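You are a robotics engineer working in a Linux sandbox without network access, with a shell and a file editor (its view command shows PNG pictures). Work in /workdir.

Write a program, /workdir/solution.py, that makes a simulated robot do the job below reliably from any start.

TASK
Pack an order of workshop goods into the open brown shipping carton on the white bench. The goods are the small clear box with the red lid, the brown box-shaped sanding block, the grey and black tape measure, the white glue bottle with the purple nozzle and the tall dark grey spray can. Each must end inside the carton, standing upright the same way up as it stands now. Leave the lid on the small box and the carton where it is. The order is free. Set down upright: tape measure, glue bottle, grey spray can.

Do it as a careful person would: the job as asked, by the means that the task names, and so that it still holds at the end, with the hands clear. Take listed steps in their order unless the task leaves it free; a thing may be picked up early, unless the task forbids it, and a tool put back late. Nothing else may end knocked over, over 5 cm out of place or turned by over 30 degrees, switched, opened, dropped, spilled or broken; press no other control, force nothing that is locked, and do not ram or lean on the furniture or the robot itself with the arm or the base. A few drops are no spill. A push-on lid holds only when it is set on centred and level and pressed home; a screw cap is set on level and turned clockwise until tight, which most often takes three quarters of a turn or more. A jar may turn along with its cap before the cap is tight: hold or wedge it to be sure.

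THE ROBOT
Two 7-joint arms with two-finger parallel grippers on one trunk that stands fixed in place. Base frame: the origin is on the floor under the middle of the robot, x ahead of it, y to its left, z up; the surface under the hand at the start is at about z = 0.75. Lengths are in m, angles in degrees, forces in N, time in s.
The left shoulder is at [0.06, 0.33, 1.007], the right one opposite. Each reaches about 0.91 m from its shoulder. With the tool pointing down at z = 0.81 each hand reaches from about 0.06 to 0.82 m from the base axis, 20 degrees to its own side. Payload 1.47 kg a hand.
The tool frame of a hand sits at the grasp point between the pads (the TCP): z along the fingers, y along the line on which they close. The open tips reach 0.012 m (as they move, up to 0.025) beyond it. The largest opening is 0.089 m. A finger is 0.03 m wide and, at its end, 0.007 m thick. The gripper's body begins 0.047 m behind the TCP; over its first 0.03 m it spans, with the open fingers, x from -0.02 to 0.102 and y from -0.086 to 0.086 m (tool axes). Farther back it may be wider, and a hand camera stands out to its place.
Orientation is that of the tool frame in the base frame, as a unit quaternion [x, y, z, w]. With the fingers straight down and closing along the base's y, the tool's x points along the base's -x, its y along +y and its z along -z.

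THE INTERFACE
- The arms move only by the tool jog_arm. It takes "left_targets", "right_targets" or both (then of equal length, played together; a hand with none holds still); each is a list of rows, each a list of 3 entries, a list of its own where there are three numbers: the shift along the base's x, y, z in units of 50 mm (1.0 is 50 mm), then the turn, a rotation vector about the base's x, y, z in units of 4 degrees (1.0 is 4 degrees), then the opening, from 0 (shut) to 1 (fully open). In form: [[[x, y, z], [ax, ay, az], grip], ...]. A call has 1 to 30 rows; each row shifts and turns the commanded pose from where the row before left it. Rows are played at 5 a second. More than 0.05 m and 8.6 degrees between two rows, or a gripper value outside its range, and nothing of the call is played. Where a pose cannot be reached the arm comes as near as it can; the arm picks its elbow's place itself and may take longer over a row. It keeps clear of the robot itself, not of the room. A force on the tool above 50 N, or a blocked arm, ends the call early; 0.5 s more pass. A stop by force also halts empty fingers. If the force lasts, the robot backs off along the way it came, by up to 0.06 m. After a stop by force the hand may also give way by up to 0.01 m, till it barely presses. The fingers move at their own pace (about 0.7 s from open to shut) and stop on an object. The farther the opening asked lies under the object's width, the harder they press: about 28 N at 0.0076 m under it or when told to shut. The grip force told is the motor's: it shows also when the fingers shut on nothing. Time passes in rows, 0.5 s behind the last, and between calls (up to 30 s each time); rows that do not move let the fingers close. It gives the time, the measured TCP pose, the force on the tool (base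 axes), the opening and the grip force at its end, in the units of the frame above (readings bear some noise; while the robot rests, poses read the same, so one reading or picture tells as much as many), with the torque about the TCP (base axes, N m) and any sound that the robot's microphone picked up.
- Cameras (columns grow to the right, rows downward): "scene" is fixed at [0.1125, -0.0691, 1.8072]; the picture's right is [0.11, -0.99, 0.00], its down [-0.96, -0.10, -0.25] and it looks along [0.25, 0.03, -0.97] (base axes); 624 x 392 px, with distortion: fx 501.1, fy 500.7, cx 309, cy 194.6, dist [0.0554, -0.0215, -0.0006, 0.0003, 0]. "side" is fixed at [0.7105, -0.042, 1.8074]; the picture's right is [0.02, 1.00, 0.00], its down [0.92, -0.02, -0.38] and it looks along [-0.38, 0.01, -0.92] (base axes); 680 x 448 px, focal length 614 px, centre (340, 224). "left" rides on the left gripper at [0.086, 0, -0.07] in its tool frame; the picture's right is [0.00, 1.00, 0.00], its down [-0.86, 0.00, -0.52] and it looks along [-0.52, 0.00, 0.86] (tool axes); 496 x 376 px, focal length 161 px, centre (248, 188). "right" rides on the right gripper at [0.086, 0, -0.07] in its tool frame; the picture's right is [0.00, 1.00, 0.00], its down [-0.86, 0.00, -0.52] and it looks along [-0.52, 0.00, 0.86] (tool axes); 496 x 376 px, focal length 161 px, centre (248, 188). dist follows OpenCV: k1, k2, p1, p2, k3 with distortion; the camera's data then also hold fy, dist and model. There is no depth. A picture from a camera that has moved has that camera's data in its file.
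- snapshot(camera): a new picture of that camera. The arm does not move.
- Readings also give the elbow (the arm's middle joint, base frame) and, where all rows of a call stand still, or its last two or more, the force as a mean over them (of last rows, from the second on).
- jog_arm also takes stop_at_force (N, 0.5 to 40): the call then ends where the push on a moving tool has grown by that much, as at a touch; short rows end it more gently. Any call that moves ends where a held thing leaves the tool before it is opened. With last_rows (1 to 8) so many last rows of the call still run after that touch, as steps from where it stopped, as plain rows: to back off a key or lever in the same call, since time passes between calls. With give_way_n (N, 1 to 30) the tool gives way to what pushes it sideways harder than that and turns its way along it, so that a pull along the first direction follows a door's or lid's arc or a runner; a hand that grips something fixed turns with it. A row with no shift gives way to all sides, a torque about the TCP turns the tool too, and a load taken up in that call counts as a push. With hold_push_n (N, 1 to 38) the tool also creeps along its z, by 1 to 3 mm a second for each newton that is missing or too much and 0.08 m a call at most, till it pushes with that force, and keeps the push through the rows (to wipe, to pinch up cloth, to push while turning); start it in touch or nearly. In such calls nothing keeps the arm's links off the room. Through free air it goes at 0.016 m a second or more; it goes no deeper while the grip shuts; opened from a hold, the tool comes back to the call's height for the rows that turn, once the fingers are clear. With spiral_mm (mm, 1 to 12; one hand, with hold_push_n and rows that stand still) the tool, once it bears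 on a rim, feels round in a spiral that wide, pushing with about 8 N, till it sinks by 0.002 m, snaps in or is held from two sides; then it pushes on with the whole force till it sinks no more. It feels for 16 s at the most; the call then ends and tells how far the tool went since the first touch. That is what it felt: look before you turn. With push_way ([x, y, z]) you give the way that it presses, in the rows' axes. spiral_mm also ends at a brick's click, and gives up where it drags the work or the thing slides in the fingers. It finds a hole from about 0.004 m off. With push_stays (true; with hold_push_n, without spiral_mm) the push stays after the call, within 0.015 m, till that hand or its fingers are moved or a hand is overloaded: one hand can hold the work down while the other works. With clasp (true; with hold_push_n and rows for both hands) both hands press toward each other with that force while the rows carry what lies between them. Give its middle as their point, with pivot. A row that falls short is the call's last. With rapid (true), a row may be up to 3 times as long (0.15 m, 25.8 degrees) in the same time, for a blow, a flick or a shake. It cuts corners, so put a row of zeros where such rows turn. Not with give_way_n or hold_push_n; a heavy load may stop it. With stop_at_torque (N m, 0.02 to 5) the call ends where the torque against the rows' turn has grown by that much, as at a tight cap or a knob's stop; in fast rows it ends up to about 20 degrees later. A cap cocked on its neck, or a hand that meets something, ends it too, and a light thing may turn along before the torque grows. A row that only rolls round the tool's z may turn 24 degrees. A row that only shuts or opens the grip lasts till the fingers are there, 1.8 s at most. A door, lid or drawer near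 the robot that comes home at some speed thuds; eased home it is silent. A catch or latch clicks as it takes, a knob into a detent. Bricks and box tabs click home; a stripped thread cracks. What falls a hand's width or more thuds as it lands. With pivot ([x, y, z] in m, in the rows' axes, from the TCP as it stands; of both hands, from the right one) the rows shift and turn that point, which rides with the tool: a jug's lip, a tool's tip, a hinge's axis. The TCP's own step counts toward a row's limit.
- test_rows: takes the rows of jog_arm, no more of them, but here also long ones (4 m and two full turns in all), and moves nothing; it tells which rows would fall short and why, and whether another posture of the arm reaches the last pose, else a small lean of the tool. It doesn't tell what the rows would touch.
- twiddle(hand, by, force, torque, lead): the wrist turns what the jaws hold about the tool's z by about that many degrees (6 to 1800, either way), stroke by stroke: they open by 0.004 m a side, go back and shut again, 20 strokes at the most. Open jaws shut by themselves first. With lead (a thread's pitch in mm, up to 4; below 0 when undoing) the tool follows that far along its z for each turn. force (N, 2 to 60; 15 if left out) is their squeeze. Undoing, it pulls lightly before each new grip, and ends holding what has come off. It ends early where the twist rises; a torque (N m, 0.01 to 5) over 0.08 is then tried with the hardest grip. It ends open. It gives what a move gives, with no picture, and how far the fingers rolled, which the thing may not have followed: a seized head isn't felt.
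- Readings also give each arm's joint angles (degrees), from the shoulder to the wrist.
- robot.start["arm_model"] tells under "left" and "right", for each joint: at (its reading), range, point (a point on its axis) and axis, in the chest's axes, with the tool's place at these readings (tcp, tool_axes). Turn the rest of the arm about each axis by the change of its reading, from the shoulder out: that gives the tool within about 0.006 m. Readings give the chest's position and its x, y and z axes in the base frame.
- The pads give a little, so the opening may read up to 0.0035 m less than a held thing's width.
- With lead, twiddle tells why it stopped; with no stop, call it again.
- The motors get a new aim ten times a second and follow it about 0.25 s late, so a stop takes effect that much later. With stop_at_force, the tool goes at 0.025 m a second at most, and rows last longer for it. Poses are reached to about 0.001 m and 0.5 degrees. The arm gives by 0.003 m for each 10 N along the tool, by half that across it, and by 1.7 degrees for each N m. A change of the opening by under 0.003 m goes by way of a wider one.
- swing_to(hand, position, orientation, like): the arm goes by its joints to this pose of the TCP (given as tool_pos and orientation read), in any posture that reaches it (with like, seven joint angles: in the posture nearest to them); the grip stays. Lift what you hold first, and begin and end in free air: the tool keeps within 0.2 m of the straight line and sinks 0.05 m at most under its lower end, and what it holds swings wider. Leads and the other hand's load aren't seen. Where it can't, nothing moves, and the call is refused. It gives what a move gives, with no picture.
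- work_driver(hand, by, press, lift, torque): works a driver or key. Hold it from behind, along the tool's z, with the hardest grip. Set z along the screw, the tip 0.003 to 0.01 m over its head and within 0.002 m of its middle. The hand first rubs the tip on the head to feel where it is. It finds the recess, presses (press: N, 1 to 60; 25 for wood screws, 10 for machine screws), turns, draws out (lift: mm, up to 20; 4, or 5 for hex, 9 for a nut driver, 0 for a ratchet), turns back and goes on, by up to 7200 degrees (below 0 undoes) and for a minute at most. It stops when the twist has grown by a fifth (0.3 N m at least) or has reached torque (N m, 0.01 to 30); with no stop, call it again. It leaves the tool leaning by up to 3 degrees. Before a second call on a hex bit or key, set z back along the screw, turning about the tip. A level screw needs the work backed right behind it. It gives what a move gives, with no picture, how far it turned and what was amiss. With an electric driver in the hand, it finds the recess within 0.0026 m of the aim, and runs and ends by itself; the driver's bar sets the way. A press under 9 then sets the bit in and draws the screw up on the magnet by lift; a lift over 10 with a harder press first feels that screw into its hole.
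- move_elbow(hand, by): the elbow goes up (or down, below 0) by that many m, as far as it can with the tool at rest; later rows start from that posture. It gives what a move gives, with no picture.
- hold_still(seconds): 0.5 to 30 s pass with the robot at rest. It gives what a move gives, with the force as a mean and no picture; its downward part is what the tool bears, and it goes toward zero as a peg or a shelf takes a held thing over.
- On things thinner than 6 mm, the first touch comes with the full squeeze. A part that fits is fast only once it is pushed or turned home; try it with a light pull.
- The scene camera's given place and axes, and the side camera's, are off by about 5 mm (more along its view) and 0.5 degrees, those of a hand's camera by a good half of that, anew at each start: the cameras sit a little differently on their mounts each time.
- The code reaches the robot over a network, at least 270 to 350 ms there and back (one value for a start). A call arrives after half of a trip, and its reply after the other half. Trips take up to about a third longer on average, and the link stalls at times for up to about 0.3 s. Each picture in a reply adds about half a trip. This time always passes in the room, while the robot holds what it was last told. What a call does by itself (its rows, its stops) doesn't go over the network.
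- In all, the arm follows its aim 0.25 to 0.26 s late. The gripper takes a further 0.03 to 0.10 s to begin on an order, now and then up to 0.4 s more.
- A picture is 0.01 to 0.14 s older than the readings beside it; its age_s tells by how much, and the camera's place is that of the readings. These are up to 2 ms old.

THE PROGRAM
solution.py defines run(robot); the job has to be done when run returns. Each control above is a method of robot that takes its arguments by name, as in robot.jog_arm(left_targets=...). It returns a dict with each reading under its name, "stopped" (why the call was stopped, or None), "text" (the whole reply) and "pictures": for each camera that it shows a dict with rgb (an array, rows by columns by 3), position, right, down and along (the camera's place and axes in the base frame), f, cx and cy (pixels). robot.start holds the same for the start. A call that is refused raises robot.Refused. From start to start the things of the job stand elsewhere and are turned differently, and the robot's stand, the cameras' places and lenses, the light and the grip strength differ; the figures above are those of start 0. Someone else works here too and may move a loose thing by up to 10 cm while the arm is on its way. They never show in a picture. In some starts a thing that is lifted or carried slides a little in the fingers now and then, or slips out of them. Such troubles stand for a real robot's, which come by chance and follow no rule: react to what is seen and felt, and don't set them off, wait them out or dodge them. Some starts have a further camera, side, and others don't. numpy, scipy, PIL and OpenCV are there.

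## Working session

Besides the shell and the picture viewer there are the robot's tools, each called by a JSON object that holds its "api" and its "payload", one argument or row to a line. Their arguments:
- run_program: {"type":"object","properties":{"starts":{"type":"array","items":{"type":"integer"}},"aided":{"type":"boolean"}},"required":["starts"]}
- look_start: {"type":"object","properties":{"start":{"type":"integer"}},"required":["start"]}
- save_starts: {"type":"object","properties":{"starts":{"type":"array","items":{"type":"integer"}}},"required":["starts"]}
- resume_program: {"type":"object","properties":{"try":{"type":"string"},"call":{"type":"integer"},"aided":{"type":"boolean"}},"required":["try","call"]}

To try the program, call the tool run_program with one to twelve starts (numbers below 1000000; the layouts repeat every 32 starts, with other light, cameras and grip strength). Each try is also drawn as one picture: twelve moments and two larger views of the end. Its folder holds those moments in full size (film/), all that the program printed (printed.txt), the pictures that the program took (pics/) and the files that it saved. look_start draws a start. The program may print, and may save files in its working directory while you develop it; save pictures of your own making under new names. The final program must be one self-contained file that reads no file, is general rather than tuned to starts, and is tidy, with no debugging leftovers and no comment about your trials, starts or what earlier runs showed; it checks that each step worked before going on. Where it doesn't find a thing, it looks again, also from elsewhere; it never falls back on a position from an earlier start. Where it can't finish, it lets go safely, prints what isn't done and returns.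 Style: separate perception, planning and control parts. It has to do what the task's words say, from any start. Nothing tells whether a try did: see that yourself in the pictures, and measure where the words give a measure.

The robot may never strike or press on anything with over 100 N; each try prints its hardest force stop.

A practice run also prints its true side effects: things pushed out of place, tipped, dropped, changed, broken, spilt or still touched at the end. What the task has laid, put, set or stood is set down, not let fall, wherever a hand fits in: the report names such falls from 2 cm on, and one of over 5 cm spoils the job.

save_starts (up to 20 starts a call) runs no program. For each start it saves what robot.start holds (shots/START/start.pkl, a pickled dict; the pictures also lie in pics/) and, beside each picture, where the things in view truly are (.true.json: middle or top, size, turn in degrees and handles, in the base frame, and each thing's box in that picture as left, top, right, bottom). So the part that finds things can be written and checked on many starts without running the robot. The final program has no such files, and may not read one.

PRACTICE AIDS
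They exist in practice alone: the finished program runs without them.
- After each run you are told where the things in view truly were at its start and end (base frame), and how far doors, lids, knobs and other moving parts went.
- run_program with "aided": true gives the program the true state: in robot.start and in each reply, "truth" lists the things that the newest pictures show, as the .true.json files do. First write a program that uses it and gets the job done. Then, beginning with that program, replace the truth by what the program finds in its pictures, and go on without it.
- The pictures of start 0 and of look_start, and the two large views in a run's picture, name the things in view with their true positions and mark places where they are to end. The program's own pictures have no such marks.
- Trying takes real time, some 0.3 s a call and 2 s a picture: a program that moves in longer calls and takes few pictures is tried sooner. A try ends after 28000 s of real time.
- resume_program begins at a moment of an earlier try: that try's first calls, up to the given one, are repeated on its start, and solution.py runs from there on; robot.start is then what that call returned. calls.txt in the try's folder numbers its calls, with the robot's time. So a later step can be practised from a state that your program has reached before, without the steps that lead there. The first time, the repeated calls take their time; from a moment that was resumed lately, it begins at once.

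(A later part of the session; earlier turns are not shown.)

```bash
cd /workdir && ls && wc -l src/* && cat build.sh && cat src/10_model.py
```

```text
__pycache__
build.sh
dev
mont.py
pics
runs
shots
solution.py
src
start0
tab.py
tmp
  328 src/10_model.py
  582 src/20_perception.py
  432 src/30_plan.py
   95 src/40_control.py
  393 src/50_job.py
 1830 total
#!/bin/bash
cd /workdir; cat src/10_model.py src/20_perception.py src/30_plan.py src/40_control.py src/50_job.py > solution.py
[ "$1" = dev ] && cat dev/wrap.py >> solution.py
[ -n "$2" ] && echo "_PLAN=$2" >> solution.py
python3 -m py_compile solution.py && echo built $1 $2
"""Pack five workshop goods upright into the open carton.

Parts: models (things and robot), perception (shapes fitted to pictures), planning (grips, places
and paths with clearance), control (guarded motions) and the job that ties them together.
Lengths are in m and angles in radians, all in the robot's base frame.
"""
from contextlib import suppress
from dataclasses import dataclass, replace
from itertools import product

import cv2
import numpy as np
from scipy.spatial.transform import Rotation

# ======================================================================================
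# Models
# ======================================================================================

BENCH_Z = 0.75
HANDS = ("left", "right")
MAX_OPENING = 0.089
UP = np.array([0.0, 0.0, 1.0])


def rot_z(angle):
    c, s = np.cos(angle), np.sin(angle)
    o = np.zeros_like(c)
    return np.stack([np.stack([c, -s, o], -1), np.stack([s, c, o], -1), np.stack([o, o, o + 1], -1)], -2)


def rot_y(angle):
    c, s = np.cos(angle), np.sin(angle)
    o = np.zeros_like(c)
    return np.stack([np.stack([c, o, s], -1), np.stack([o, o + 1, o], -1), np.stack([-s, o, c], -1)], -2)


def unit(v):
    return v / np.maximum(np.linalg.norm(v, axis=-1, keepdims=True), 1e-9)


def dot(a, b):
    return (a * b).sum(-1)


def wrap(angle, period=2 * np.pi):
    return (angle + period / 2) % period - period / 2


def ring(half_x, half_y, radius, z, per_corner=4):
    """Points round a level rectangle with rounded corners."""
    points = []
    for k, (sx, sy) in enumerate([(1, 1), (-1, 1), (-1, -1), (1, -1)]):
        for a in np.linspace(k * np.pi / 2, (k + 1) * np.pi / 2, per_corner):
            points.append([sx * (half_x - radius) + radius * np.cos(a),
                           sy * (half_y - radius) + radius * np.sin(a), z])
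    return np.array(points)


@dataclass(frozen=True)
class Prism:
    """An upright prism with rounded edges in a thing's own frame (origin: the middle of its foot)."""
    half_x: float
    half_y: float
    radius: float
    bottom: float
    top: float

    def side_distance(self, p):
        qx = np.abs(p[..., 0]) - (self.half_x - self.radius)
        qy = np.abs(p[..., 1]) - (self.half_y - self.radius)
        return np.hypot(np.maximum(qx, 0), np.maximum(qy, 0)) + np.minimum(np.maximum(qx, qy), 0) - self.radius

    def capped(self, side, p):
        cap = np.maximum(p[..., 2] - self.top, self.bottom - p[..., 2])
        return np.hypot(np.maximum(side, 0), np.maximum(cap, 0)) + np.minimum(np.maximum(side, cap), 0)

    def distance(self, p):
        return self.capped(self.side_distance(p), p)

    def balls(self, size=0.008):
        """Balls (x, y, z, radius) that line the prism's sides and, if it is broad, the middle of its foot."""
        size = min(size, self.half_y, (self.top - self.bottom) / 2)
        levels = np.linspace(self.bottom + size, self.top - size, int((self.top - self.bottom) / 0.05) + 2)
        outline = ring(self.half_x - size, self.half_y - size, max(self.radius - size, 0), 0, 3)
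        outline = np.unique(np.vstack([outline, (outline + np.roll(outline, 1, 0))[::3] / 2]).round(4), axis=0)
        keel = [[x, 0, levels[0], size] for x in np.linspace(-0.6, 0.6, 4) * self.half_x if self.half_y > 0.03]
        return np.array([[x, y, z, size] for z in levels for x, y, _ in outline] + keel)


class CartonWalls(Prism):
    """The walls round a carton's inside; the flaps hang down outside and flare."""

    def distance(self, p):
        inside = self.side_distance(p)
        flare = np.clip(0.007 + 0.17 * (self.top - p[..., 2]), 0.007, 0.027)
        flaps = replace(self, bottom=self.top - 0.125).capped(np.maximum(-inside, inside - flare), p)
        return np.minimum(self.capped(np.maximum(-inside, inside - 0.007), p), flaps)


@dataclass(frozen=True)
class Grip:
    """How the hand holds a thing, in that thing's own frame."""
    point: tuple       # the TCP
    heading: float     # where the tool's x (the camera's side) points, seen from above
    lean: float        # how far the fingers lean from straight down toward that heading
    width: float       # what lies between the pads
    opening: float     # the opening on the way there
    push: tuple = (0.0, 0.0, 0.0)  # how far the closing fingers shift the thing
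    askew: float = 0.0             # how far they turn it
    cost: float = 0.0              # how much clearance a plainer grip is worth


@dataclass(frozen=True, eq=False)
class Kind:
    label: str
    solids: tuple        # what it fills
    parts: tuple = ()    # what it looks like: (colour, corners of a convex piece)
    grips: tuple = ()    # for when it stands upright
    falls: tuple = ()    # the turns (degrees about its x and y) after which it can lie
    righting: tuple = ()  # grips for when it lies
    symmetry: float = np.pi  # the turn after which it looks the same when upright
    roll: tuple = ()     # a fall after which it looks upright from above

    @property
    def height(self):
        return max(s.top for s in self.solids)

    def balls(self):
        return np.vstack([s.balls() for s in self.solids])


def loft(*rings):
    return np.vstack([ring(*r, per_corner=6) for r in rings])


def grips(z, width, opening, headings, leans, shifts=(0,), skews=(0,), stand_off=0.0, cost=0.0):
    """Grips from above; leaning fingers stop stand_off short of the thing's middle."""
    return tuple(Grip((shift - stand_off * np.sign(lean) * np.cos(heading), 0.0, z), heading, np.radians(lean),
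                      width, opening, askew=np.radians(skew),
                      cost=cost + 0.00005 * abs(lean) + 0.25 * abs(shift) + 0.0004 * abs(skew))
                 for skew in skews for shift in shifts for lean in leans for heading in np.radians(headings))


def righting_grips(z, width, opening, leans, stand_off):
    """Grips from the side with fingers that close along the thing's x, stand_off short of its middle."""
    return tuple(Grip((0.0, -side * way * stand_off, z), side * np.pi / 2, way * np.radians(lean), width, opening,
                      cost=0.0001 * abs(lean - 55)) for side in (1, -1) for way in (1, -1) for lean in leans)


# The box's lid is wider than the hand opens, so it is held by the latch tab at one of its ends:
# the closing fingers slide along the lid's corners until they lie on the tab's two edges.
TAB_GRIPS = tuple(Grip((end * 0.088, 0.0, 0.06), heading, 0.0, 0.05, MAX_OPENING, (-end * 0.005, 0.0, 0.0))
                  for end in (1, -1) for heading in (0.0, np.pi))
TAPE_CASE = np.array(
    [[0.034 * np.cos(a), y, 0.032 + 0.034 * np.sin(a)] for a in np.linspace(0, np.pi, 11) for y in (-0.013, 0.013)]
    + [[0.025 * np.cos(a), y, 0.036 + 0.025 * np.sin(a)] for a in np.arange(8) * np.pi / 4 for y in (-0.017, 0.017)]
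    + [[x, y, 0.001] for x in (-0.034, 0.034) for y in (-0.014, 0.014)])
ALL_ROUND = range(0, 360, 15)
EITHER_FACE = ((90, 0), (-90, 0))

KINDS = {
    "box": Kind("small box with the red lid", (Prism(0.085, 0.049, 0.03, 0, 0.068),),
                (("red", loft((0.085, 0.049, 0.03, 0.052), (0.0845, 0.0485, 0.03, 0.067), (0.085, 0.02, 0.002, 0.045))),), TAB_GRIPS),
    "block": Kind("sanding block", (Prism(0.055, 0.031, 0.003, 0, 0.03),),
                  (("cork", loft((0.0535, 0.03, 0.001, 0.002), (0.053, 0.0295, 0.001, 0.028))),),
                  grips(0.027, 0.062, MAX_OPENING, (0, 180), (0, 15), (0, -0.025, 0.025), (0, -12, 12))
                  + grips(0.029, 0.062, MAX_OPENING, (0, 180), (-30, 30, 45), (0, -0.035, 0.035))),
    "tape": Kind("tape measure", (Prism(0.036, 0.016, 0.004, 0, 0.067),), (("black", TAPE_CASE),),
                 grips(0.048, 0.032, 0.06, (0, 180), (0, 15, 30), (0, -0.015, 0.015), (0, -20, 20))
                 + grips(0.045, 0.032, 0.06, (0, 180), (-30, 45), (0, -0.015, 0.015))
                 + grips(0.036, 0.071, MAX_OPENING, (90, 270), (0, 15, -15, 30, -30), cost=0.008),
                 EITHER_FACE[:1], righting_grips(0.036, 0.071, MAX_OPENING, (45, 55, 65), 0.012)
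                 + grips(0.041, 0.032, 0.06, (0, 180), (57, 65, -50), stand_off=0.01), roll=(0, 102)),
    "glue": Kind("glue bottle", (Prism(0.033, 0.021, 0.016, 0, 0.118), Prism(0.015, 0.015, 0.015, 0.118, 0.175)),
                 (("white", loft((0.033, 0.021, 0.018, 0), (0.033, 0.021, 0.018, 0.093), (0.011, 0.011, 0.011, 0.134))),
                  ("purple", loft((0.0145, 0.0145, 0.0145, 0.134), (0.0145, 0.0145, 0.0145, 0.149))),
                  ("purple", loft((0.007, 0.007, 0.007, 0.149), (0.004, 0.004, 0.004, 0.175)))),
                 grips(0.1, 0.042, 0.08, (0, 180), (30, 45, -35), skews=(0, -15, 15), stand_off=0.012, cost=-0.01)
                 + grips(0.15, 0.03, 0.064, ALL_ROUND, (0,)) + grips(0.154, 0.03, 0.064, ALL_ROUND, (15, 30)),
                 EITHER_FACE[:1], righting_grips(0.08, 0.065, MAX_OPENING, (60, 70, 80, 90), 0.008)),
    "can": Kind("spray can", (Prism(0.026, 0.026, 0.026, 0, 0.215),),
                (("green", loft((0.025, 0.025, 0.025, 0.001), (0.025, 0.025, 0.025, 0.172))),
                 ("green", loft((0.0215, 0.0215, 0.0215, 0.172), (0.0215, 0.0215, 0.0215, 0.213)))),
                grips(0.182, 0.052, 0.085, ALL_ROUND, (0, 15, 30)),
                EITHER_FACE[:1], righting_grips(0.125, 0.052, 0.085, (60, 70, 80, 90), 0.004), symmetry=0.0),
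    "jug": Kind("clear jug", (Prism(0.055, 0.055, 0.055, 0, 0.07), Prism(0.062, 0.062, 0.062, 0.07, 0.146)),
                (("clear", loft((0.051, 0.051, 0.051, 0), (0.059, 0.059, 0.059, 0.145))),)),
    "dish": Kind("white dish", (Prism(0.053, 0.053, 0.053, 0, 0.051),),
                 (("white", loft((0.04, 0.04, 0.04, 0.02))), ("white", loft((0.054, 0.054, 0.054, 0.05))))),
    "carton": Kind("carton", (CartonWalls(0.161, 0.121, 0.0, 0, 0.22),)),
}
GOODS = ("box", "block", "tape", "glue", "can")  # low things first: the hand then passes over them
VESSELS = ("jug", "dish")  # these stay on the bench and are only in the way
CARTON_FLOOR = 0.006


@dataclass(frozen=True, eq=False)
class Thing:
    """A thing at a place: the origin and the axes of its own frame."""
    name: str
    origin: np.ndarray
    axes: np.ndarray

    @property
    def kind(self):
        return KINDS[self.name]

    @property
    def yaw(self):
        return np.arctan2(self.axes[1, 0], self.axes[0, 0])

    @property
    def middle(self):
        return self.to_world(UP * self.kind.height / 2)

    @property
    def upright(self):
        return self.axes[2, 2] > 0.97

    def to_world(self, points):
        return np.asarray(points) @ self.axes.T + self.origin

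    def to_own(self, points):
        return (points - self.origin) @ self.axes

    def balls(self):
        balls = self.kind.balls()
        return np.c_[self.to_world(balls[:, :3]), balls[:, 3]]

    def distance(self, points):
        own = self.to_own(points)
        return np.min([s.distance(own) for s in self.kind.solids], axis=0)


def standing(name, x, y, z, yaw):
    return Thing(name, np.array([x, y, z], float), rot_z(yaw))


def lies_in(carton, points):
    return carton.kind.solids[0].side_distance(carton.to_own(points)) < 0


# A tool pose is an array (x, y, z, heading, lean): the fingers always close on a level line.

def tool_axes(poses):
    poses = np.asarray(poses)
    return rot_z(poses[..., 3]) @ rot_y(-poses[..., 4]) @ np.diag([1.0, -1.0, -1.0])


def tool_pose(position, axes):
    heading = np.arctan2(axes[0, 1], -axes[1, 1])
    return np.r_[position, heading, np.arctan2(axes[2, 0], axes[:, 0] @ rot_z(heading)[:, 0])]


def finger_reach(opening):
    """How far the fingertips stand beyond the TCP; they swing on an arc."""
    return np.sqrt(0.055 ** 2 - (opening / 2 - 0.009) ** 2) - 0.03


def hand_balls(opening):
    """Balls (x, y, z, radius) that cover the gripper and its camera, in the tool frame."""
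    tip, half = finger_reach(opening), opening / 2
    balls = [[0.091, 0, -0.083, 0.022], [0.062, 0, -0.107, 0.01], [0, 0, -0.07, 0.027],
             [0, 0, -0.17, 0.04], [0, 0, -0.21, 0.04], [0, 0, -0.25, 0.04]]
    balls += [[-0.046 * np.cos(a), 0.046 * np.sin(a), z, 0.014]
              for a in np.radians([-60, -30, 0, 30, 60]) for z in (-0.094, -0.125, -0.16)]
    for s in (1, -1):
        knuckle = np.array([0, s * (half + 0.006), tip - 0.047, 0.013])
        joint = np.array([0, s * (0.04 + 0.38 * opening), tip - 0.076, 0.013])
        balls += [knuckle, (knuckle + joint) / 2, joint, [0, s * 0.026, -0.07, 0.027], [0, s * 0.02, -0.1, 0.033],
                  [0, s * 0.012, -0.135, 0.038], [0, s * 0.047, -0.163, 0.012]]
        for x in (-1, 1):
            balls += [[x * 0.011, s * (half + 0.004), tip - 0.004, 0.004],
                      [x * 0.009, s * (half + 0.006), tip - 0.022, 0.006], [x * 0.017, s * 0.043, -0.055, 0.009]]
    return np.array(balls)


class ArmModel:
    """Kinematics of one arm with its elbow upright over the line from shoulder to wrist."""

    def __init__(self, start, hand):
        model = start["arm_model"][hand]
        chest_axes, chest = np.array(start["chest axes"]), np.array(start["chest position"])
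        self.points = np.array(model["point"] + [model["tcp"]]) @ chest_axes + chest
        self.joint_axes = unit(np.array(model["axis"]) @ chest_axes)
        self.read_at = np.radians(model["at"])
        self.limits = np.radians(model["range"])
        self.sign = np.sign(self.joint_axes[0, 2])
        straight = self.joint_points(np.zeros(7))
        self.shoulder = straight[1]
        self.upper, self.fore, self.hand = np.diff(straight[[1, 3, 5, 7]], axis=0)[:, [0, 2]]
        self.span = np.hypot(*self.upper) + np.hypot(*self.fore)

    def joint_points(self, joints):
        """A point on each joint's axis, and the TCP."""
        points, axes = self.points.copy(), self.joint_axes.copy()
        for i, turn in enumerate(joints - self.read_at):
            rotation = Rotation.from_rotvec(axes[i] * turn)
            points[i:] = rotation.apply(points[i:] - points[i]) + points[i]
            axes[i:] = rotation.apply(axes[i:])
        return points

    def solve(self, poses):
        """For tool poses: the joint angles, the wrist's place and the forearm's direction."""
        axes = tool_axes(poses)
        x, z = axes[..., 0], axes[..., 2]
        behind = poses[..., :3] - self.hand[1] * z - self.shoulder
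        a, b = np.hypot(*self.upper), np.hypot(*self.fore)
        forearm = unit(behind * [1, 1, 0])
        for _ in range(5):
            outward = unit(forearm - dot(forearm, z)[..., None] * z)
            wrist = behind + self.hand[0] * outward
            reach = np.clip(np.linalg.norm(wrist, axis=-1), 0.1, self.span - 1e-6)
            azimuth = np.arctan2(wrist[..., 1], wrist[..., 0])
            slope = np.arctan2(np.hypot(wrist[..., 0], wrist[..., 1]), wrist[..., 2])
            pitch = slope - np.arccos((a * a + reach ** 2 - b * b) / (2 * a * reach)) - np.arctan2(*self.upper)
            fore_pitch = slope + np.arccos((b * b + reach ** 2 - a * a) / (2 * b * reach)) - np.arctan2(*self.fore)
            frame = rot_z(azimuth) @ rot_y(fore_pitch)
            forearm = frame[..., 2]
        joints = np.stack([self.sign * azimuth, pitch, 0 * pitch, fore_pitch - pitch,
                           self.sign * np.arctan2(dot(z, frame[..., 1]), dot(z, frame[..., 0])),
                           np.arccos(np.clip(dot(z, forearm), -1, 1)),
                           self.sign * np.arctan2(dot(x, np.cross(z, outward)), dot(x, outward))], -1)
        return joints, wrist + self.shoulder, forearm

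    def elbow_error(self, joints, pose):
        """How far the elbow is, at these joint angles, from where this model has it at the pose."""
        return np.linalg.norm(self.joint_points(joints)[3] - self.joint_points(self.solve(pose)[0])[3])
```

```bash
cd /workdir && cat src/20_perception.py
```

```text
# ======================================================================================
# Perception
# ======================================================================================

# Colours as logarithms of their ratio to the bench top: brightness, warmth (red less blue) and
# tint (red and blue less green); first the usual values, then their spread.
PALETTE = (
    ("bench", (-0.05, 0.0, -0.006), (0.25, 0.025, 0.013)),
    ("shade", (-0.55, -0.02, 0.003), (0.25, 0.03, 0.014)),
    ("floor", (-0.8, 0.03, 0.01), (0.4, 0.035, 0.02)),
    ("fibre", (-0.6, 0.308, -0.058), (0.2, 0.025, 0.016)),
    ("brown", (-0.9, 0.11, 0.0), (0.5, 0.035, 0.018)),
    ("cork", (-0.6, 0.215, -0.018), (0.4, 0.03, 0.016)),
    ("black", (-1.2, -0.12, 0.052), (0.45, 0.04, 0.02)),
    ("green", (-1.1, -0.135, -0.02), (0.45, 0.04, 0.02)),
    ("white", (-0.15, -0.04, 0.022), (0.3, 0.025, 0.015)),
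    ("purple", (-0.8, -0.26, 0.55), (0.35, 0.07, 0.16)),
    ("red", (-0.85, 0.32, 0.45), (0.35, 0.09, 0.1)),
    ("red", (-0.2, 0.15, 0.21), (0.25, 0.06, 0.06)),  # with glare
)
DIM_PALETTE = (  # in the dim, brown light inside the carton
    ("brown", (-1.55, 0.065, 0.03), (0.35, 0.03, 0.018)),
    ("cork", (-1.05, 0.195, 0.004), (0.3, 0.028, 0.016)),
    ("black", (-1.7, -0.15, 0.072), (0.35, 0.035, 0.02)),
    ("green", (-1.45, -0.08, 0.025), (0.35, 0.035, 0.02)),
    ("white", (-0.55, -0.04, 0.062), (0.35, 0.03, 0.02)),
)
CONVINCING = {"box": 0.33, "block": 0.36, "tape": 0.45, "glue": 0.26, "can": 0.26,
              "jug": 0.32, "dish": 0.34, "carton": 0.24}
WORK_AREA = np.array([[0.17, -0.62], [0.92, 0.62]])
DIRECTIONS = np.array([[np.cos(a), np.sin(a)] for a in (np.arange(20) + 0.37) * np.pi / 10], np.float32)
NEIGHBOURS = np.array([[x, y, a] for x in (0, -1, 1) for y in (0, -1, 1) for a in (0, -1, 1)], float)


def grid(low, high, steps):
    axes = [np.arange(a, b + 1e-9, step) for a, b, step in np.broadcast(low, high, steps)]
    return np.stack(np.meshgrid(*axes), -1).reshape(-1, len(axes))


def put(points, spots):
    """The points (K, 3) set on each spot (x, y, z, yaw): an array (N, K, 3)."""
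    return (points @ rot_z(-spots[:, 3]) + spots[:, None, :3]).astype(np.float32)


def sample(image, pixels):
    flat = pixels.reshape(-1, 2).astype(np.float32)
    padded = np.pad(flat, ((0, -len(flat) % 1024), (0, 0))).reshape(-1, 1024, 2)
    values = cv2.remap(image, padded, None, cv2.INTER_LINEAR)
    return values.reshape((-1,) + image.shape[2:])[:len(flat)].reshape(pixels.shape[:-1] + image.shape[2:])


def smoothed(picture):
    return cv2.GaussianBlur(picture["rgb"].astype(np.float32), (0, 0), 0.7)


def to_pixels(picture, points):
    """Pixels, and pixels to the metre there, for points in the camera's axes; those behind it land far outside."""
    scale = picture["f"] / np.maximum(points[..., 2], 0.004)
    return points[..., :2] * scale[..., None] + np.float32([picture["cx"] - 0.5, picture["cy"] - 0.5]), scale


def hand_outlines(opening, held):
    """The convex pieces of the hand and its load that its own camera sees, in the tool frame."""
    tip, half = finger_reach(opening), opening / 2
    pieces = [[[x, y, z] for x in (-0.1, 0.04) for y in (-0.1, 0.1) for z in (-0.083, -0.076)]]
    for s in (1, -1):
        knuckle = [[x, s * (half + y), tip - 0.045] for x in (-0.017, 0.017) for y in (-0.002, 0.017)]
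        pieces += [knuckle + [[x, s * (half + y), tip + 0.001] for x in (-0.016, 0.016) for y in (-0.0015, 0.009)],
                   knuckle + [[x, s * y, tip - 0.085] for x in (-0.02, 0.024) for y in (0.01, 0.06 + 0.38 * opening)]]
    if held is not None:
        pieces += [held.to_world(loft(*[(s.half_x + 0.008, s.half_y + 0.008, s.radius, z)
                                        for z in (s.bottom - 0.02, s.top + 0.005)])) for s in held.kind.solids]
    return [np.array(piece) for piece in pieces]


class HandCamera:
    """What is learnt about one hand's camera from pictures of the bench taken with open fingers."""
    PLACE = np.array([0.086, 0.0, -0.07])
    AXES = np.array([[0, 1, 0], [-0.8566, 0, -0.516], [-0.516, 0, 0.8566]]).T

    def __init__(self, pictures):
        self.bench_colour = self.measure_bench(pictures)
        self.offset = self.measure_offset(pictures)

    @staticmethod
    def measure_bench(pictures):
        """The bench top's colour: it is the larger and brighter part of the work area."""
        points, colours = grid((0.3, -0.4, BENCH_Z), (0.8, 0.4, BENCH_Z), 0.015), []
        for picture in pictures:
            axes = np.array([picture["right"], picture["down"], picture["along"]]).T
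            pixels = to_pixels(picture, (points - picture["position"]) @ axes)[0]
            above_fingers = (pixels > 0).all(1) & (pixels < [2 * picture["cx"] - 1, picture["cy"] + 20]).all(1)
            colours.append(sample(smoothed(picture), pixels[above_fingers]))
        colours = np.vstack(colours)
        colours = colours[colours[:, 2] >= np.percentile(colours[:, 2], 55)]
        unclipped = colours[colours.max(1) <= max(244, np.percentile(colours.max(1), 15))]
        return np.float32(np.median(unclipped / unclipped[:, 2:], axis=0) * np.median(colours[:, 2]))

    @classmethod
    def measure_offset(cls, pictures):
        """How far the camera sits off its stated place, in its own axes: the pads' edges show it."""
        half, tip = 0.045, 0.0115
        edges = [((-0.015, half, -0.022), (-0.015, half, 0.008), 10), ((-0.011, half, tip), (0.011, half, tip), 10),
                 ((0.014, half + 0.002, tip), (0.014, half + 0.005, tip), 5),
                 ((0.015, half + 0.0068, 0.008), (0.015, half + 0.0068, -0.003), 6)]
        points, outward = [], []
        for s in (1, -1):
            for first, last, count in edges:
                line = (np.linspace(first, last, count) * [1, s, 1] - cls.PLACE) @ cls.AXES
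                along = unit(np.diff(to_pixels(pictures[0], line)[0][[0, -1]], axis=0)[0])
                points.append(line)
                outward += [s * along[::-1] * [1, -1]] * count
        points, outward = np.vstack(points), np.array(outward)
        levels = [np.log(smoothed(picture).mean(-1) + 6) for picture in pictures]
        best = np.zeros(3)
        for leeway, step, gap in ((0.009, 0.001, 1.5), (0.001, 0.00025, 1.0)):
            offsets = best + grid([-leeway] * 3, [leeway] * 3, step)
            pixels = to_pixels(pictures[0], points - offsets[:, None])[0]
            steps = [sample(level, pixels + gap * outward) - sample(level, pixels - gap * outward) for level in levels]
            best = offsets[np.tanh(np.abs(steps) / 0.8).mean((0, 2)).argmax()]
        return best


class View:
    """A hand camera's picture as colour classes, without what the hand and its load hide."""

    def __init__(self, picture, camera, opening, held=None, carton=None):
        self.picture = picture
        self.axes = np.array([picture["right"], picture["down"], picture["along"]], np.float32).T
        self.position = np.float32(picture["position"] + self.axes @ camera.offset)
        rgb = smoothed(picture)
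        self.clear = np.pad(np.ones((rgb.shape[0] - 4, rgb.shape[1] - 4), np.float32), 2)
        for corners in hand_outlines(opening, held):
            pixels = to_pixels(picture, (corners - camera.PLACE) @ camera.AXES - camera.offset)[0]
            cv2.fillConvexPoly(self.clear, cv2.convexHull(pixels.round().astype(np.int32)), 0)
        red, green, blue = np.moveaxis(np.log((rgb + 6) / (camera.bench_colour + 6)), -1, 0)
        bright = (red + green + blue) / 3
        self.shades = np.dstack([bright, (red - blue) / 2 + 0.11 * bright, (red + blue) / 2 - green - 0.02 * bright])
        dim = np.zeros_like(self.clear)
        if carton is not None:
            walls = carton.kind.solids[0]
            rim = self.project(carton.to_world(ring(walls.half_x, walls.half_y, 0, walls.top, 1)))[0]
            cv2.fillConvexPoly(dim, cv2.convexHull(rim.round().astype(np.int32)), 1)
        odds = {name: 0 for name, _, _ in PALETTE}
        for palette, weight in ((PALETTE, 1), (DIM_PALETTE, dim)):
            for name, usual, spread in palette:
                misfit = (((self.shades - np.float32(usual)) / np.float32(spread)) ** 2).sum(-1)
                odds[name] += weight * (1 + misfit / 5) ** -4 / np.prod(spread, dtype=np.float32)
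        total = sum(odds.values()) + 0.3
        self.shares = {name: np.float32(value / total) for name, value in odds.items()}
        self.ground = sum(self.shares[name] for name in ("bench", "shade", "brown", "fibre"))
        self.pale = sum(self.shares[name] for name in ("bench", "shade", "white"))

    def project(self, points):
        return to_pixels(self.picture, (points - self.position) @ self.axes)

    def sees(self, points, pixels, carton):
        """1 where nothing known lies between the camera and the point."""
        seen = sample(self.clear, pixels)
        if carton is None:
            return seen
        walls, own = carton.kind.solids[0], carton.to_own(points)
        ray = carton.to_own(self.position) - own + 1e-9
        inside = walls.side_distance(own) < 0
        half = np.where(inside[..., None], -0.003, 0.02) + [walls.half_x, walls.half_y]
        near, far = (-half - own[..., :2]) / ray[..., :2], (half - own[..., :2]) / ray[..., :2]
        enter, leave = np.minimum(near, far).max(-1), np.maximum(near, far).min(-1)
        rim = np.clip((walls.top - own[..., 2]) / np.maximum(ray[..., 2], 1e-6), 0, 1)
        return seen * np.where(inside, leave > rim, (enter > leave) | (leave < 0) | (enter > rim))

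    def edge(self, inner, outer):
        """From 0 to 1: how much the colour changes between the two pixels."""
        step = np.linalg.norm((sample(self.shades, inner) - sample(self.shades, outer)) * [1, 2.5, 2.5], axis=-1)
        return step / (step + 0.25)

    def outline(self, corners, count):
        """Evenly spaced points (N, count, 3) round the silhouette of convex pieces (N, K, 3), their pixels,
        the outward directions there, and how far each silhouette reaches in the DIRECTIONS."""
        pixels = self.project(corners)[0]
        reach = pixels @ DIRECTIONS.T
        rows, farthest = np.arange(len(corners))[:, None], reach.argmax(1)
        hull, flat = corners[rows, farthest], pixels[rows, farthest]
        sides = np.roll(hull, -1, 1) - hull
        lengths = np.linalg.norm(sides, axis=-1)
        ends = np.cumsum(lengths, 1)
        marks = ends[:, -1:] * (np.arange(count, dtype=np.float32) + 0.5) / count
        side = np.minimum((marks[..., None] > ends[:, None]).sum(-1), len(DIRECTIONS) - 1)
        share = 1 - (ends[rows, side] - marks) / np.maximum(lengths[rows, side], 1e-6)
        points = hull[rows, side] + share[..., None] * sides[rows, side]
        along = unit((np.roll(flat, -1, 1) - flat)[rows, side])
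        return points, along[..., ::-1] * np.float32([1, -1]), reach.max(1)


class Rest:
    """One way in which a thing can rest on a level surface."""

    def __init__(self, name, turn=(0, 0)):
        kind = KINDS[name]
        self.name, self.axes = name, Rotation.from_euler("xy", turn, degrees=True).as_matrix()
        self.period = 2 * np.pi if turn in kind.falls else kind.symmetry  # as seen from above
        self.origin = -self.axes @ UP * kind.height / 2
        self.origin[2] = -min((corners @ self.axes[2]).min() for _, corners in kind.parts) * any(turn)
        self.parts = [(colour, corners @ self.axes.T + self.origin) for colour, corners in kind.parts]

    def thing(self, spot):
        return Thing(self.name, rot_z(spot[3]) @ self.origin + spot[:3], rot_z(spot[3]) @ self.axes)

    def spot(self, thing):
        turn = thing.axes @ self.axes.T
        return np.r_[thing.origin - turn @ self.origin, np.arctan2(turn[1, 0], turn[0, 0])]

    def votes(self, views, spots, carton):
        """A quick measure: how much more of the right colour lies at a few points in the thing than round it."""
        score = 0
        for scale, sign in ((0.65, 1.0), (1.9, -0.6)):
            total, weight = 0, 0
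            for colour, corners in self.parts[:2]:
                middle, some = corners.mean(0), corners[np.linspace(0, len(corners) - 1, 7).astype(int)]
                points = put(middle + scale * (some - middle), spots)
                for view in views:
                    pixels = view.project(points)[0]
                    seen = view.sees(points, pixels, carton) if scale < 1 else sample(view.clear, pixels)
                    total = total + (seen * sample(view.shares[colour], pixels)).sum(1)
                    weight = weight + seen.sum(1)
            score = score + sign * total / (weight + 3)
        return score

    def match(self, views, spots, carton, slack):
        """From 0 to 1, how well the thing's outline on each spot lies on borders of its colours, given
        an error of slack; and in how many views' worth it is seen."""
        total, weight, count = 0, 0, 40
        for view in views:
            outlines = [view.outline(put(corners, spots), count) for _, corners in self.parts]
            for i, ((colour, _), (points, outward, _)) in enumerate(zip(self.parts, outlines)):
                pixels, scale = view.project(points)
                gap = np.maximum(slack * scale, 1.2)[..., None] * outward
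                inner, outer = pixels - gap, pixels + gap
                seen = view.sees(points, outer, carton) * sample(view.clear, inner)
                for j, (other, _) in enumerate(self.parts):
                    if j > i or (j < i and other == colour):
                        seen = seen * (outer @ DIRECTIONS.T > outlines[j][2][:, None]).any(-1)
                share = view.shares[colour]
                within = 0.7 * sample(share, inner) + 0.3 * sample(share, 0.7 * inner + 0.3 * pixels.mean(1)[:, None])
                value = (0.5 * (within - sample(share, outer)) + 0.25 * within * sample(view.ground, outer)
                         + 0.5 * view.edge(inner, outer) * (0.3 + 0.7 * within))
                worth = self.worth[i] / count
                total, weight = total + worth * (seen * value).sum(1), weight + worth * seen.sum(1)
        return total / (weight + 0.15), weight

    @property
    def worth(self):
        sizes = np.array([np.ptp(corners, axis=0).sum() for _, corners in self.parts]) ** 0.7
        return sizes / sizes.sum()


RESTS = {name: [Rest(name)] + [Rest(name, turn) for turn in KINDS[name].falls] for name in GOODS}
ROLLED = {name: Rest(name, KINDS[name].roll) for name in GOODS if KINDS[name].roll}


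def climb(measure, spots, step, turn, rounds):
    """Moves each spot (x, y, z, yaw) to a near peak of measure(spots); returns the spots and the peaks."""
    moves = np.insert(NEIGHBOURS * [step, step, turn], 2, 0, axis=1)[NEIGHBOURS[:, 2] * (turn == 0) == 0]
    for _ in range(rounds):
        trials = spots[:, None] + moves
        values = measure(trials.reshape(-1, 4)).reshape(len(spots), -1)
        best = values.argmax(1)
< truncated lines 269-278 >
... in spots[np.argsort(-values)[:40 * count]]:
        if all(np.hypot(*(spot - k)[:2]) > apart or abs(wrap(spot[3] - k[3])) > turn for k in kept):
            kept.append(spot)
            if len(kept) == count:
                break
    return np.array(kept)


@dataclass(frozen=True)
class Sighting:
    thing: Thing
    quality: float
    cover: float

    @property
    def convincing(self):
        return self.quality > CONVINCING[self.thing.name]

    @property
    def plausible(self):
        """Good enough to confirm what is expected anyway."""
        return self.quality > 0.75 * CONVINCING[self.thing.name]


def level_spots(places, height, yaws):
    """Spots (x, y, z, yaw) at all places (x, y) and yaws."""
    feet = np.c_[places, np.broadcast_to(height, len(places))]
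    return np.c_[np.repeat(feet, len(yaws), 0), np.tile(yaws, len(feet))]


def on_surface(places, yaws, carton):
    """Spots on the bench or on the carton's floor."""
    return level_spots(places, BENCH_Z + CARTON_FLOOR * lies_in(carton, np.c_[places, 0 * places[:, 0]]), yaws)


def centred(measure, spot, step, turn):
    """The middle of the peak of measure(spots) at the spot."""
    spots = spot + np.insert(grid([-2] * 3, [2] * 3, 1) * [step, step, turn], 2, 0, axis=1)
    values = measure(spots)
    return np.average(spots, axis=0, weights=np.exp((values - values.max()) / 0.015))


def settle(rest, views, spots, carton):
    """The best fit near any of the spots."""
    turns = rest.period > 0
    for slack, keep in ((0.006, 5), (0.003, 3), (0.002, 1)):
        spots, values = climb(lambda s: rest.match(views, s, carton, slack)[0], spots, 0.6 * slack, 15 * slack * turns, 5)
        spots = distinct(spots, values, keep, 0.006, 0.2)
    spot = centred(lambda s: rest.match(views, s, carton, 0.0025)[0], spots[0], 0.0017, 0.035 * turns)
    return Sighting(rest.thing(spot), values.max(), rest.match(views, spot[None], carton, 0.002)[1][0])


def search(rest, views, carton, area=WORK_AREA, ruled_out=()):
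    """The best fit of a thing that rests in this way anywhere in the area."""
    places = grid(*area, 0.012)
    for place in ruled_out:
        places = places[np.linalg.norm(places - place, axis=1) > 0.04]
    spots = on_surface(places, np.arange(0, max(rest.period, 0.1), np.pi / 8), carton)
    spots = spots[np.argsort(-rest.votes(views, spots, carton))[:1200]]
    spots = distinct(spots, rest.match(views, spots, carton, 0.009)[0], 12, 0.02, 0.7)
    return settle(rest, views, spots, carton)


def rectangle(half_x, half_y, z, count=12):
    """Points along a level rectangle's sides, and the outward directions there."""
    share = (np.arange(count) + 0.5) / count * 2 - 1
    sides = [(np.c_[np.full(count, s), share], (s, 0, 0)) for s in (1, -1)]
    sides += [(np.c_[share, np.full(count, s)], (0, s, 0)) for s in (1, -1)]
    return (np.vstack([np.c_[p * [half_x, half_y], np.full(count, z)] for p, _ in sides]),
            np.repeat([n for _, n in sides], count, 0))


def carton_bulk(views, spots):
    """How much of the carton's inside looks like cardboard, less how much around it does."""
    walls = KINDS["carton"].solids[0]
    inside = np.vstack([rectangle(walls.half_x - 0.015, walls.half_y - 0.015, z, 4)[0] for z in (0.01, walls.top)])
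    around = np.vstack([rectangle(walls.half_x + 0.05, walls.half_y + 0.05, z, 4)[0] for z in (0, walls.top)])
    score = 0
    for points, sign in ((put(inside, spots), 1), (put(around, spots), -0.5)):
        total, weight = 0, 0
        for view in views:
            pixels = view.project(points)[0]
            seen = sample(view.clear, pixels)
            total, weight = total + (seen * sample(view.shares["brown"], pixels)).sum(1), weight + seen.sum(1)
        score = score + sign * total / (weight + 8)
    return score


def carton_rim(views, spots, slack):
    """From 0 to 1, how well the rim lies on edges with cardboard on their inner side; and its cover."""
    walls = KINDS["carton"].solids[0]
    points, outward = rectangle(walls.half_x + 0.0035, walls.half_y + 0.0035, walls.top, 16)
    inner, outer = (put(points + way * (0.0035 + slack) * outward, spots) for way in (-1, 1))
    middle = put(points, spots)
    total, weight = 0, 0
    for view in views:
        a, b, c = (view.project(p)[0] for p in (inner, middle, outer))
        seen = sample(view.clear, a) * sample(view.clear, c) / len(points)
        value = (view.edge(a, b) + view.edge(b, c)) / 2 * (0.3 + 0.7 * sample(view.shares["brown"], a))
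        total, weight = total + (seen * value).sum(1), weight + seen.sum(1)
    return total / (weight + 0.15), weight


def settle_carton(views, spot, leeway):
    """The best fit of the carton's rim within leeway of the spot."""
    offsets = grid([-leeway] * 3, [leeway] * 3, 0.005)
    spots = spot + np.insert(offsets * [1, 1, 5], 2, 0, axis=1)
    spots = distinct(spots, carton_rim(views, spots, 0.005)[0], 6, 0.008, 0.05)
    for slack in (0.004, 0.002):
        spots, values = climb(lambda s: carton_rim(views, s, slack)[0], spots, 0.4 * slack, 2 * slack, 6)
    best = centred(lambda s: carton_rim(views, s, 0.003)[0], spots[values.argmax()], 0.0015, 0.008)
    return Sighting(standing("carton", *best), values.max(), carton_rim(views, best[None], 0.002)[1][0])


def search_carton(views):
    """Fits of the carton's rim wherever the views show much cardboard."""
    places, yaws = grid(*WORK_AREA, 0.025), np.arange(0, np.pi, np.pi / 15)
    spots = level_spots(places, BENCH_Z, yaws)
    seeds = distinct(spots, carton_bulk(views, spots), 12, 0.07, 0.5)
    seeds = climb(lambda s: carton_bulk(views, s), seeds, 0.008, 0.05, 6)[0]
    return [settle_carton(views, seed, 0.035) for seed in seeds]


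def vessel_outline(name, views, spots, carton, slack):
    """Up to 1, how well a pale vessel's outlines show: what is clear looks darker inside, what is white lighter."""
    parts, total, weight, count = KINDS[name].parts, 0, 0, 32
    for view, (colour, corners) in product(views, parts):
        points, outward, _ = view.outline(put(corners, spots), count)
        pixels, scale = view.project(points)
        gap = np.maximum(slack * scale, 1.2)[..., None] * outward
        inner, outer = pixels - gap, pixels + gap
        seen = view.sees(points, outer, carton) * sample(view.clear, inner) / (count * len(parts))
        lighter = sample(view.shades, inner)[..., 0] - sample(view.shades, outer)[..., 0]
        value = np.tanh(lighter / (0.06 if colour == "white" else -0.06))
        value *= sample(view.pale, inner) * sample(view.pale, outer)
        total, weight = total + (seen * value).sum(1), weight + seen.sum(1)
    return total / (weight + 1)


def search_vessel(name, views, things):
    """The best fit of a vessel wherever the known things leave room for it."""
    spots, carton = level_spots(grid(*WORK_AREA, 0.01), BENCH_Z, [0.0]), things["carton"]
    free = np.min([thing.distance(spots[:, :3]) for thing in things.values()], axis=0) > 0.05
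    spots = spots[free & ~lies_in(carton, spots[:, :3])]
    spots = distinct(spots, vessel_outline(name, views, spots, carton, 0.006), 8, 0.03, 1)
    for slack in (0.005, 0.003):
        spots, values = climb(lambda s: vessel_outline(name, views, s, carton, slack), spots, 0.6 * slack, 0, 5)
    return Sighting(standing(name, *spots[values.argmax()]), values.max(), len(views))


def rest_of(thing):
    rests = RESTS[thing.name] + [rest for rest in ROLLED.values() if rest.name == thing.name]
    return max(rests, key=lambda rest: rest.axes[2] @ thing.axes[2])


def aligned(thing, earlier):
    """The thing with its own axes turned, as far as its symmetry allows, to those it had earlier."""
    rest = rest_of(thing)
    if rest is not rest_of(earlier):
        return thing
    spot, yaw = rest.spot(thing), rest.spot(earlier)[3]
    spot[3] = yaw + (wrap(spot[3] - yaw, rest.period) if rest.period else 0)
    return rest.thing(spot)


def shift_between(a, b):
    """The farthest that a thing's foot, top or side has moved from one place to the other."""
    solid = a.kind.solids[0]
    points = [[0, 0, 0], [0, 0, a.kind.height], [solid.half_x, 0, 0], [-solid.half_x, 0, 0]]
    return np.linalg.norm(a.to_world(points) - b.to_world(points), axis=1).max()


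class Scene:
    """Where the carton and the goods are, by the latest pictures."""

    def __init__(self):
        self.things = {}
        self.ruled_out = {name: [] for name in GOODS}
        self.recent_views = []

    @property
    def carton(self):
        return self.things["carton"]

    def packed(self, name):
        thing = self.things.get(name)
        return thing is not None and thing.upright and lies_in(self.carton, thing.origin)

    def remember(self, view):
        self.recent_views = self.recent_views[-15:] + [view]

    def find_carton(self, views):
        found = search_carton(views)
        if "carton" in self.things:
            found.append(settle_carton(views, np.r_[self.carton.origin, self.carton.yaw], 0.035))
        bulks = carton_bulk(views, np.array([np.r_[s.thing.origin, s.thing.yaw] for s in found]))
        best = found[np.argmax(0.3 * bulks + [s.quality for s in found])]
        if best.convincing:
            self.things["carton"] = best.thing

    def find_vessels(self, views):
        for name in (name for name in VESSELS if name not in self.things):
            sighting = search_vessel(name, views, self.things)
            if sighting.convincing:
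                self.things[name] = sighting.thing

    def track_carton(self, view):
        """Notes if the carton is plainly seen somewhat off its known place."""
        sighting = settle_carton([view], np.r_[self.carton.origin, self.carton.yaw], 0.03)
        if sighting.convincing and sighting.cover > 0.4 and shift_between(sighting.thing, self.carton) > 0.012:
            self.things["carton"] = sighting.thing

    def in_place(self, name, views):
        """How well the views show the thing just where it is thought to be."""
        rest = rest_of(self.things[name])
        quality, cover = rest.match(views, rest.spot(self.things[name])[None], self.carton, 0.003)
        return Sighting(self.things[name], quality[0], cover[0])

    def refit(self, name, views):
        """The best fit right by the thing's last place."""
        rest = rest_of(self.things[name])
        sighting = settle(rest, views, rest.spot(self.things[name])[None], self.carton)
        return replace(sighting, thing=aligned(sighting.thing, self.things[name]))

    def nearby(self, name, views):
        """The best fit within a hand's span of the thing's last place; a tie goes to that place."""
        last, rests = self.things[name], RESTS[name]
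        if rest_of(last) not in rests:
            rests = [ROLLED[name]] + rests[1:]
        area = np.clip(last.middle[:2] + [[-0.13], [0.13]], *WORK_AREA)
        here = self.refit(name, views)
        best = max((search(rest, views, self.carton, area) for rest in rests), key=lambda s: s.quality)
        margin = 0.01 if rest_of(best.thing) is rest_of(last) and not last.upright else 0.08
        if best.convincing and best.quality > here.quality + margin:
            return replace(best, thing=aligned(best.thing, last))
        return here

    def has_moved(self, name, view):
        """Whether a view from the gripping pose shows the thing elsewhere than expected, or not at all."""
        if view.axes[2, 2] > -0.45:  # a nearly level view shows it against the room, which tells little
            return False
        here, best = self.in_place(name, [view]), self.refit(name, [view])
        beside = shift_between(best.thing, here.thing) > 0.011 and best.quality > here.quality + 0.15
        return beside or not here.plausible

    def tell_roll(self, name, side_views):
        """Decides by its outline from the side whether a thing that looks upright has rolled over."""
        upright = self.refit(name, side_views)
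        spot = rest_of(upright.thing).spot(upright.thing)
        rolled = [settle(ROLLED[name], side_views, spot[None] + [0, 0, 0, turn], self.carton) for turn in (0, np.pi)]
        best = max(rolled, key=lambda s: s.quality)
        if best.plausible and best.quality > upright.quality + 0.02:
            self.things[name] = best.thing

    def find(self, name, views):
        """Searches the whole work area for a thing; forgets it if it is not seen."""
        found = [search(rest, views, self.carton, WORK_AREA, self.ruled_out[name]) for rest in RESTS[name]]
        best = max(found, key=lambda s: s.quality)
        self.things.pop(name, None)
        if best.quality > 0.85 * CONVINCING[name]:
            self.things[name] = best.thing

    def review(self, views):
        """Confirms each of the goods that the views cover well, and searches for the others."""
        for name in GOODS:
            if name in self.things:
                if self.in_place(name, views).cover < 1.2:
                    continue
                sighting = self.nearby(name, views)
                if sighting.convincing or (sighting.plausible and self.packed(name)):
                    self.note(sighting.thing)
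                    continue
            self.find(name, views)

    def note(self, thing, tolerance=0.014):
        """Takes over a new place of a thing unless it merely confirms the known one."""
        if shift_between(thing, self.things[thing.name]) > tolerance:
            self.things[thing.name] = thing

    def rule_out(self, thing):
        self.ruled_out[thing.name].append(thing.middle[:2])

    def watch(self, but, view):
        """Notes if any of the goods but one is plainly seen at another place than the known one."""
        for name in (name for name in GOODS if name != but and name in self.things):
            here = self.in_place(name, [view])
            if here.cover > 0.6 and not here.convincing:
                sighting = self.nearby(name, [view])
                if sighting.quality > CONVINCING[name] + 0.1 and sighting.cover > 0.6:
                    self.note(sighting.thing, 0.02)

    def open_places(self):
        """Places (x, y, z, radius) before the robot, each with how far round it there is nothing but bench top.

        The known things do not count: the bench goes on under them.
        """
        points = grid((0.21, -0.42, BENCH_Z), (0.63, 0.46, BENCH_Z), 0.01)
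        bare = np.max([thing.distance(points) < 0.02 for thing in self.things.values()], axis=0)
        for view in self.recent_views:
            pixels = view.project(points)[0]
            bare |= view.sees(points, pixels, self.carton) * sample(view.pale, pixels) > 0.6
        bare = cv2.medianBlur(np.uint8(bare.reshape(len(np.unique(points[:, 1])), -1)), 3)
        radii = 0.01 * cv2.distanceTransform(np.pad(bare, 1), cv2.DIST_L2, 5)[1:-1, 1:-1]
        places = np.dstack([points.reshape(*bare.shape, 3), radii])[::2, ::2].reshape(-1, 4)
        return places[(places[:, 3] > 0.04) & (places[:, 0] < 0.56)]
```

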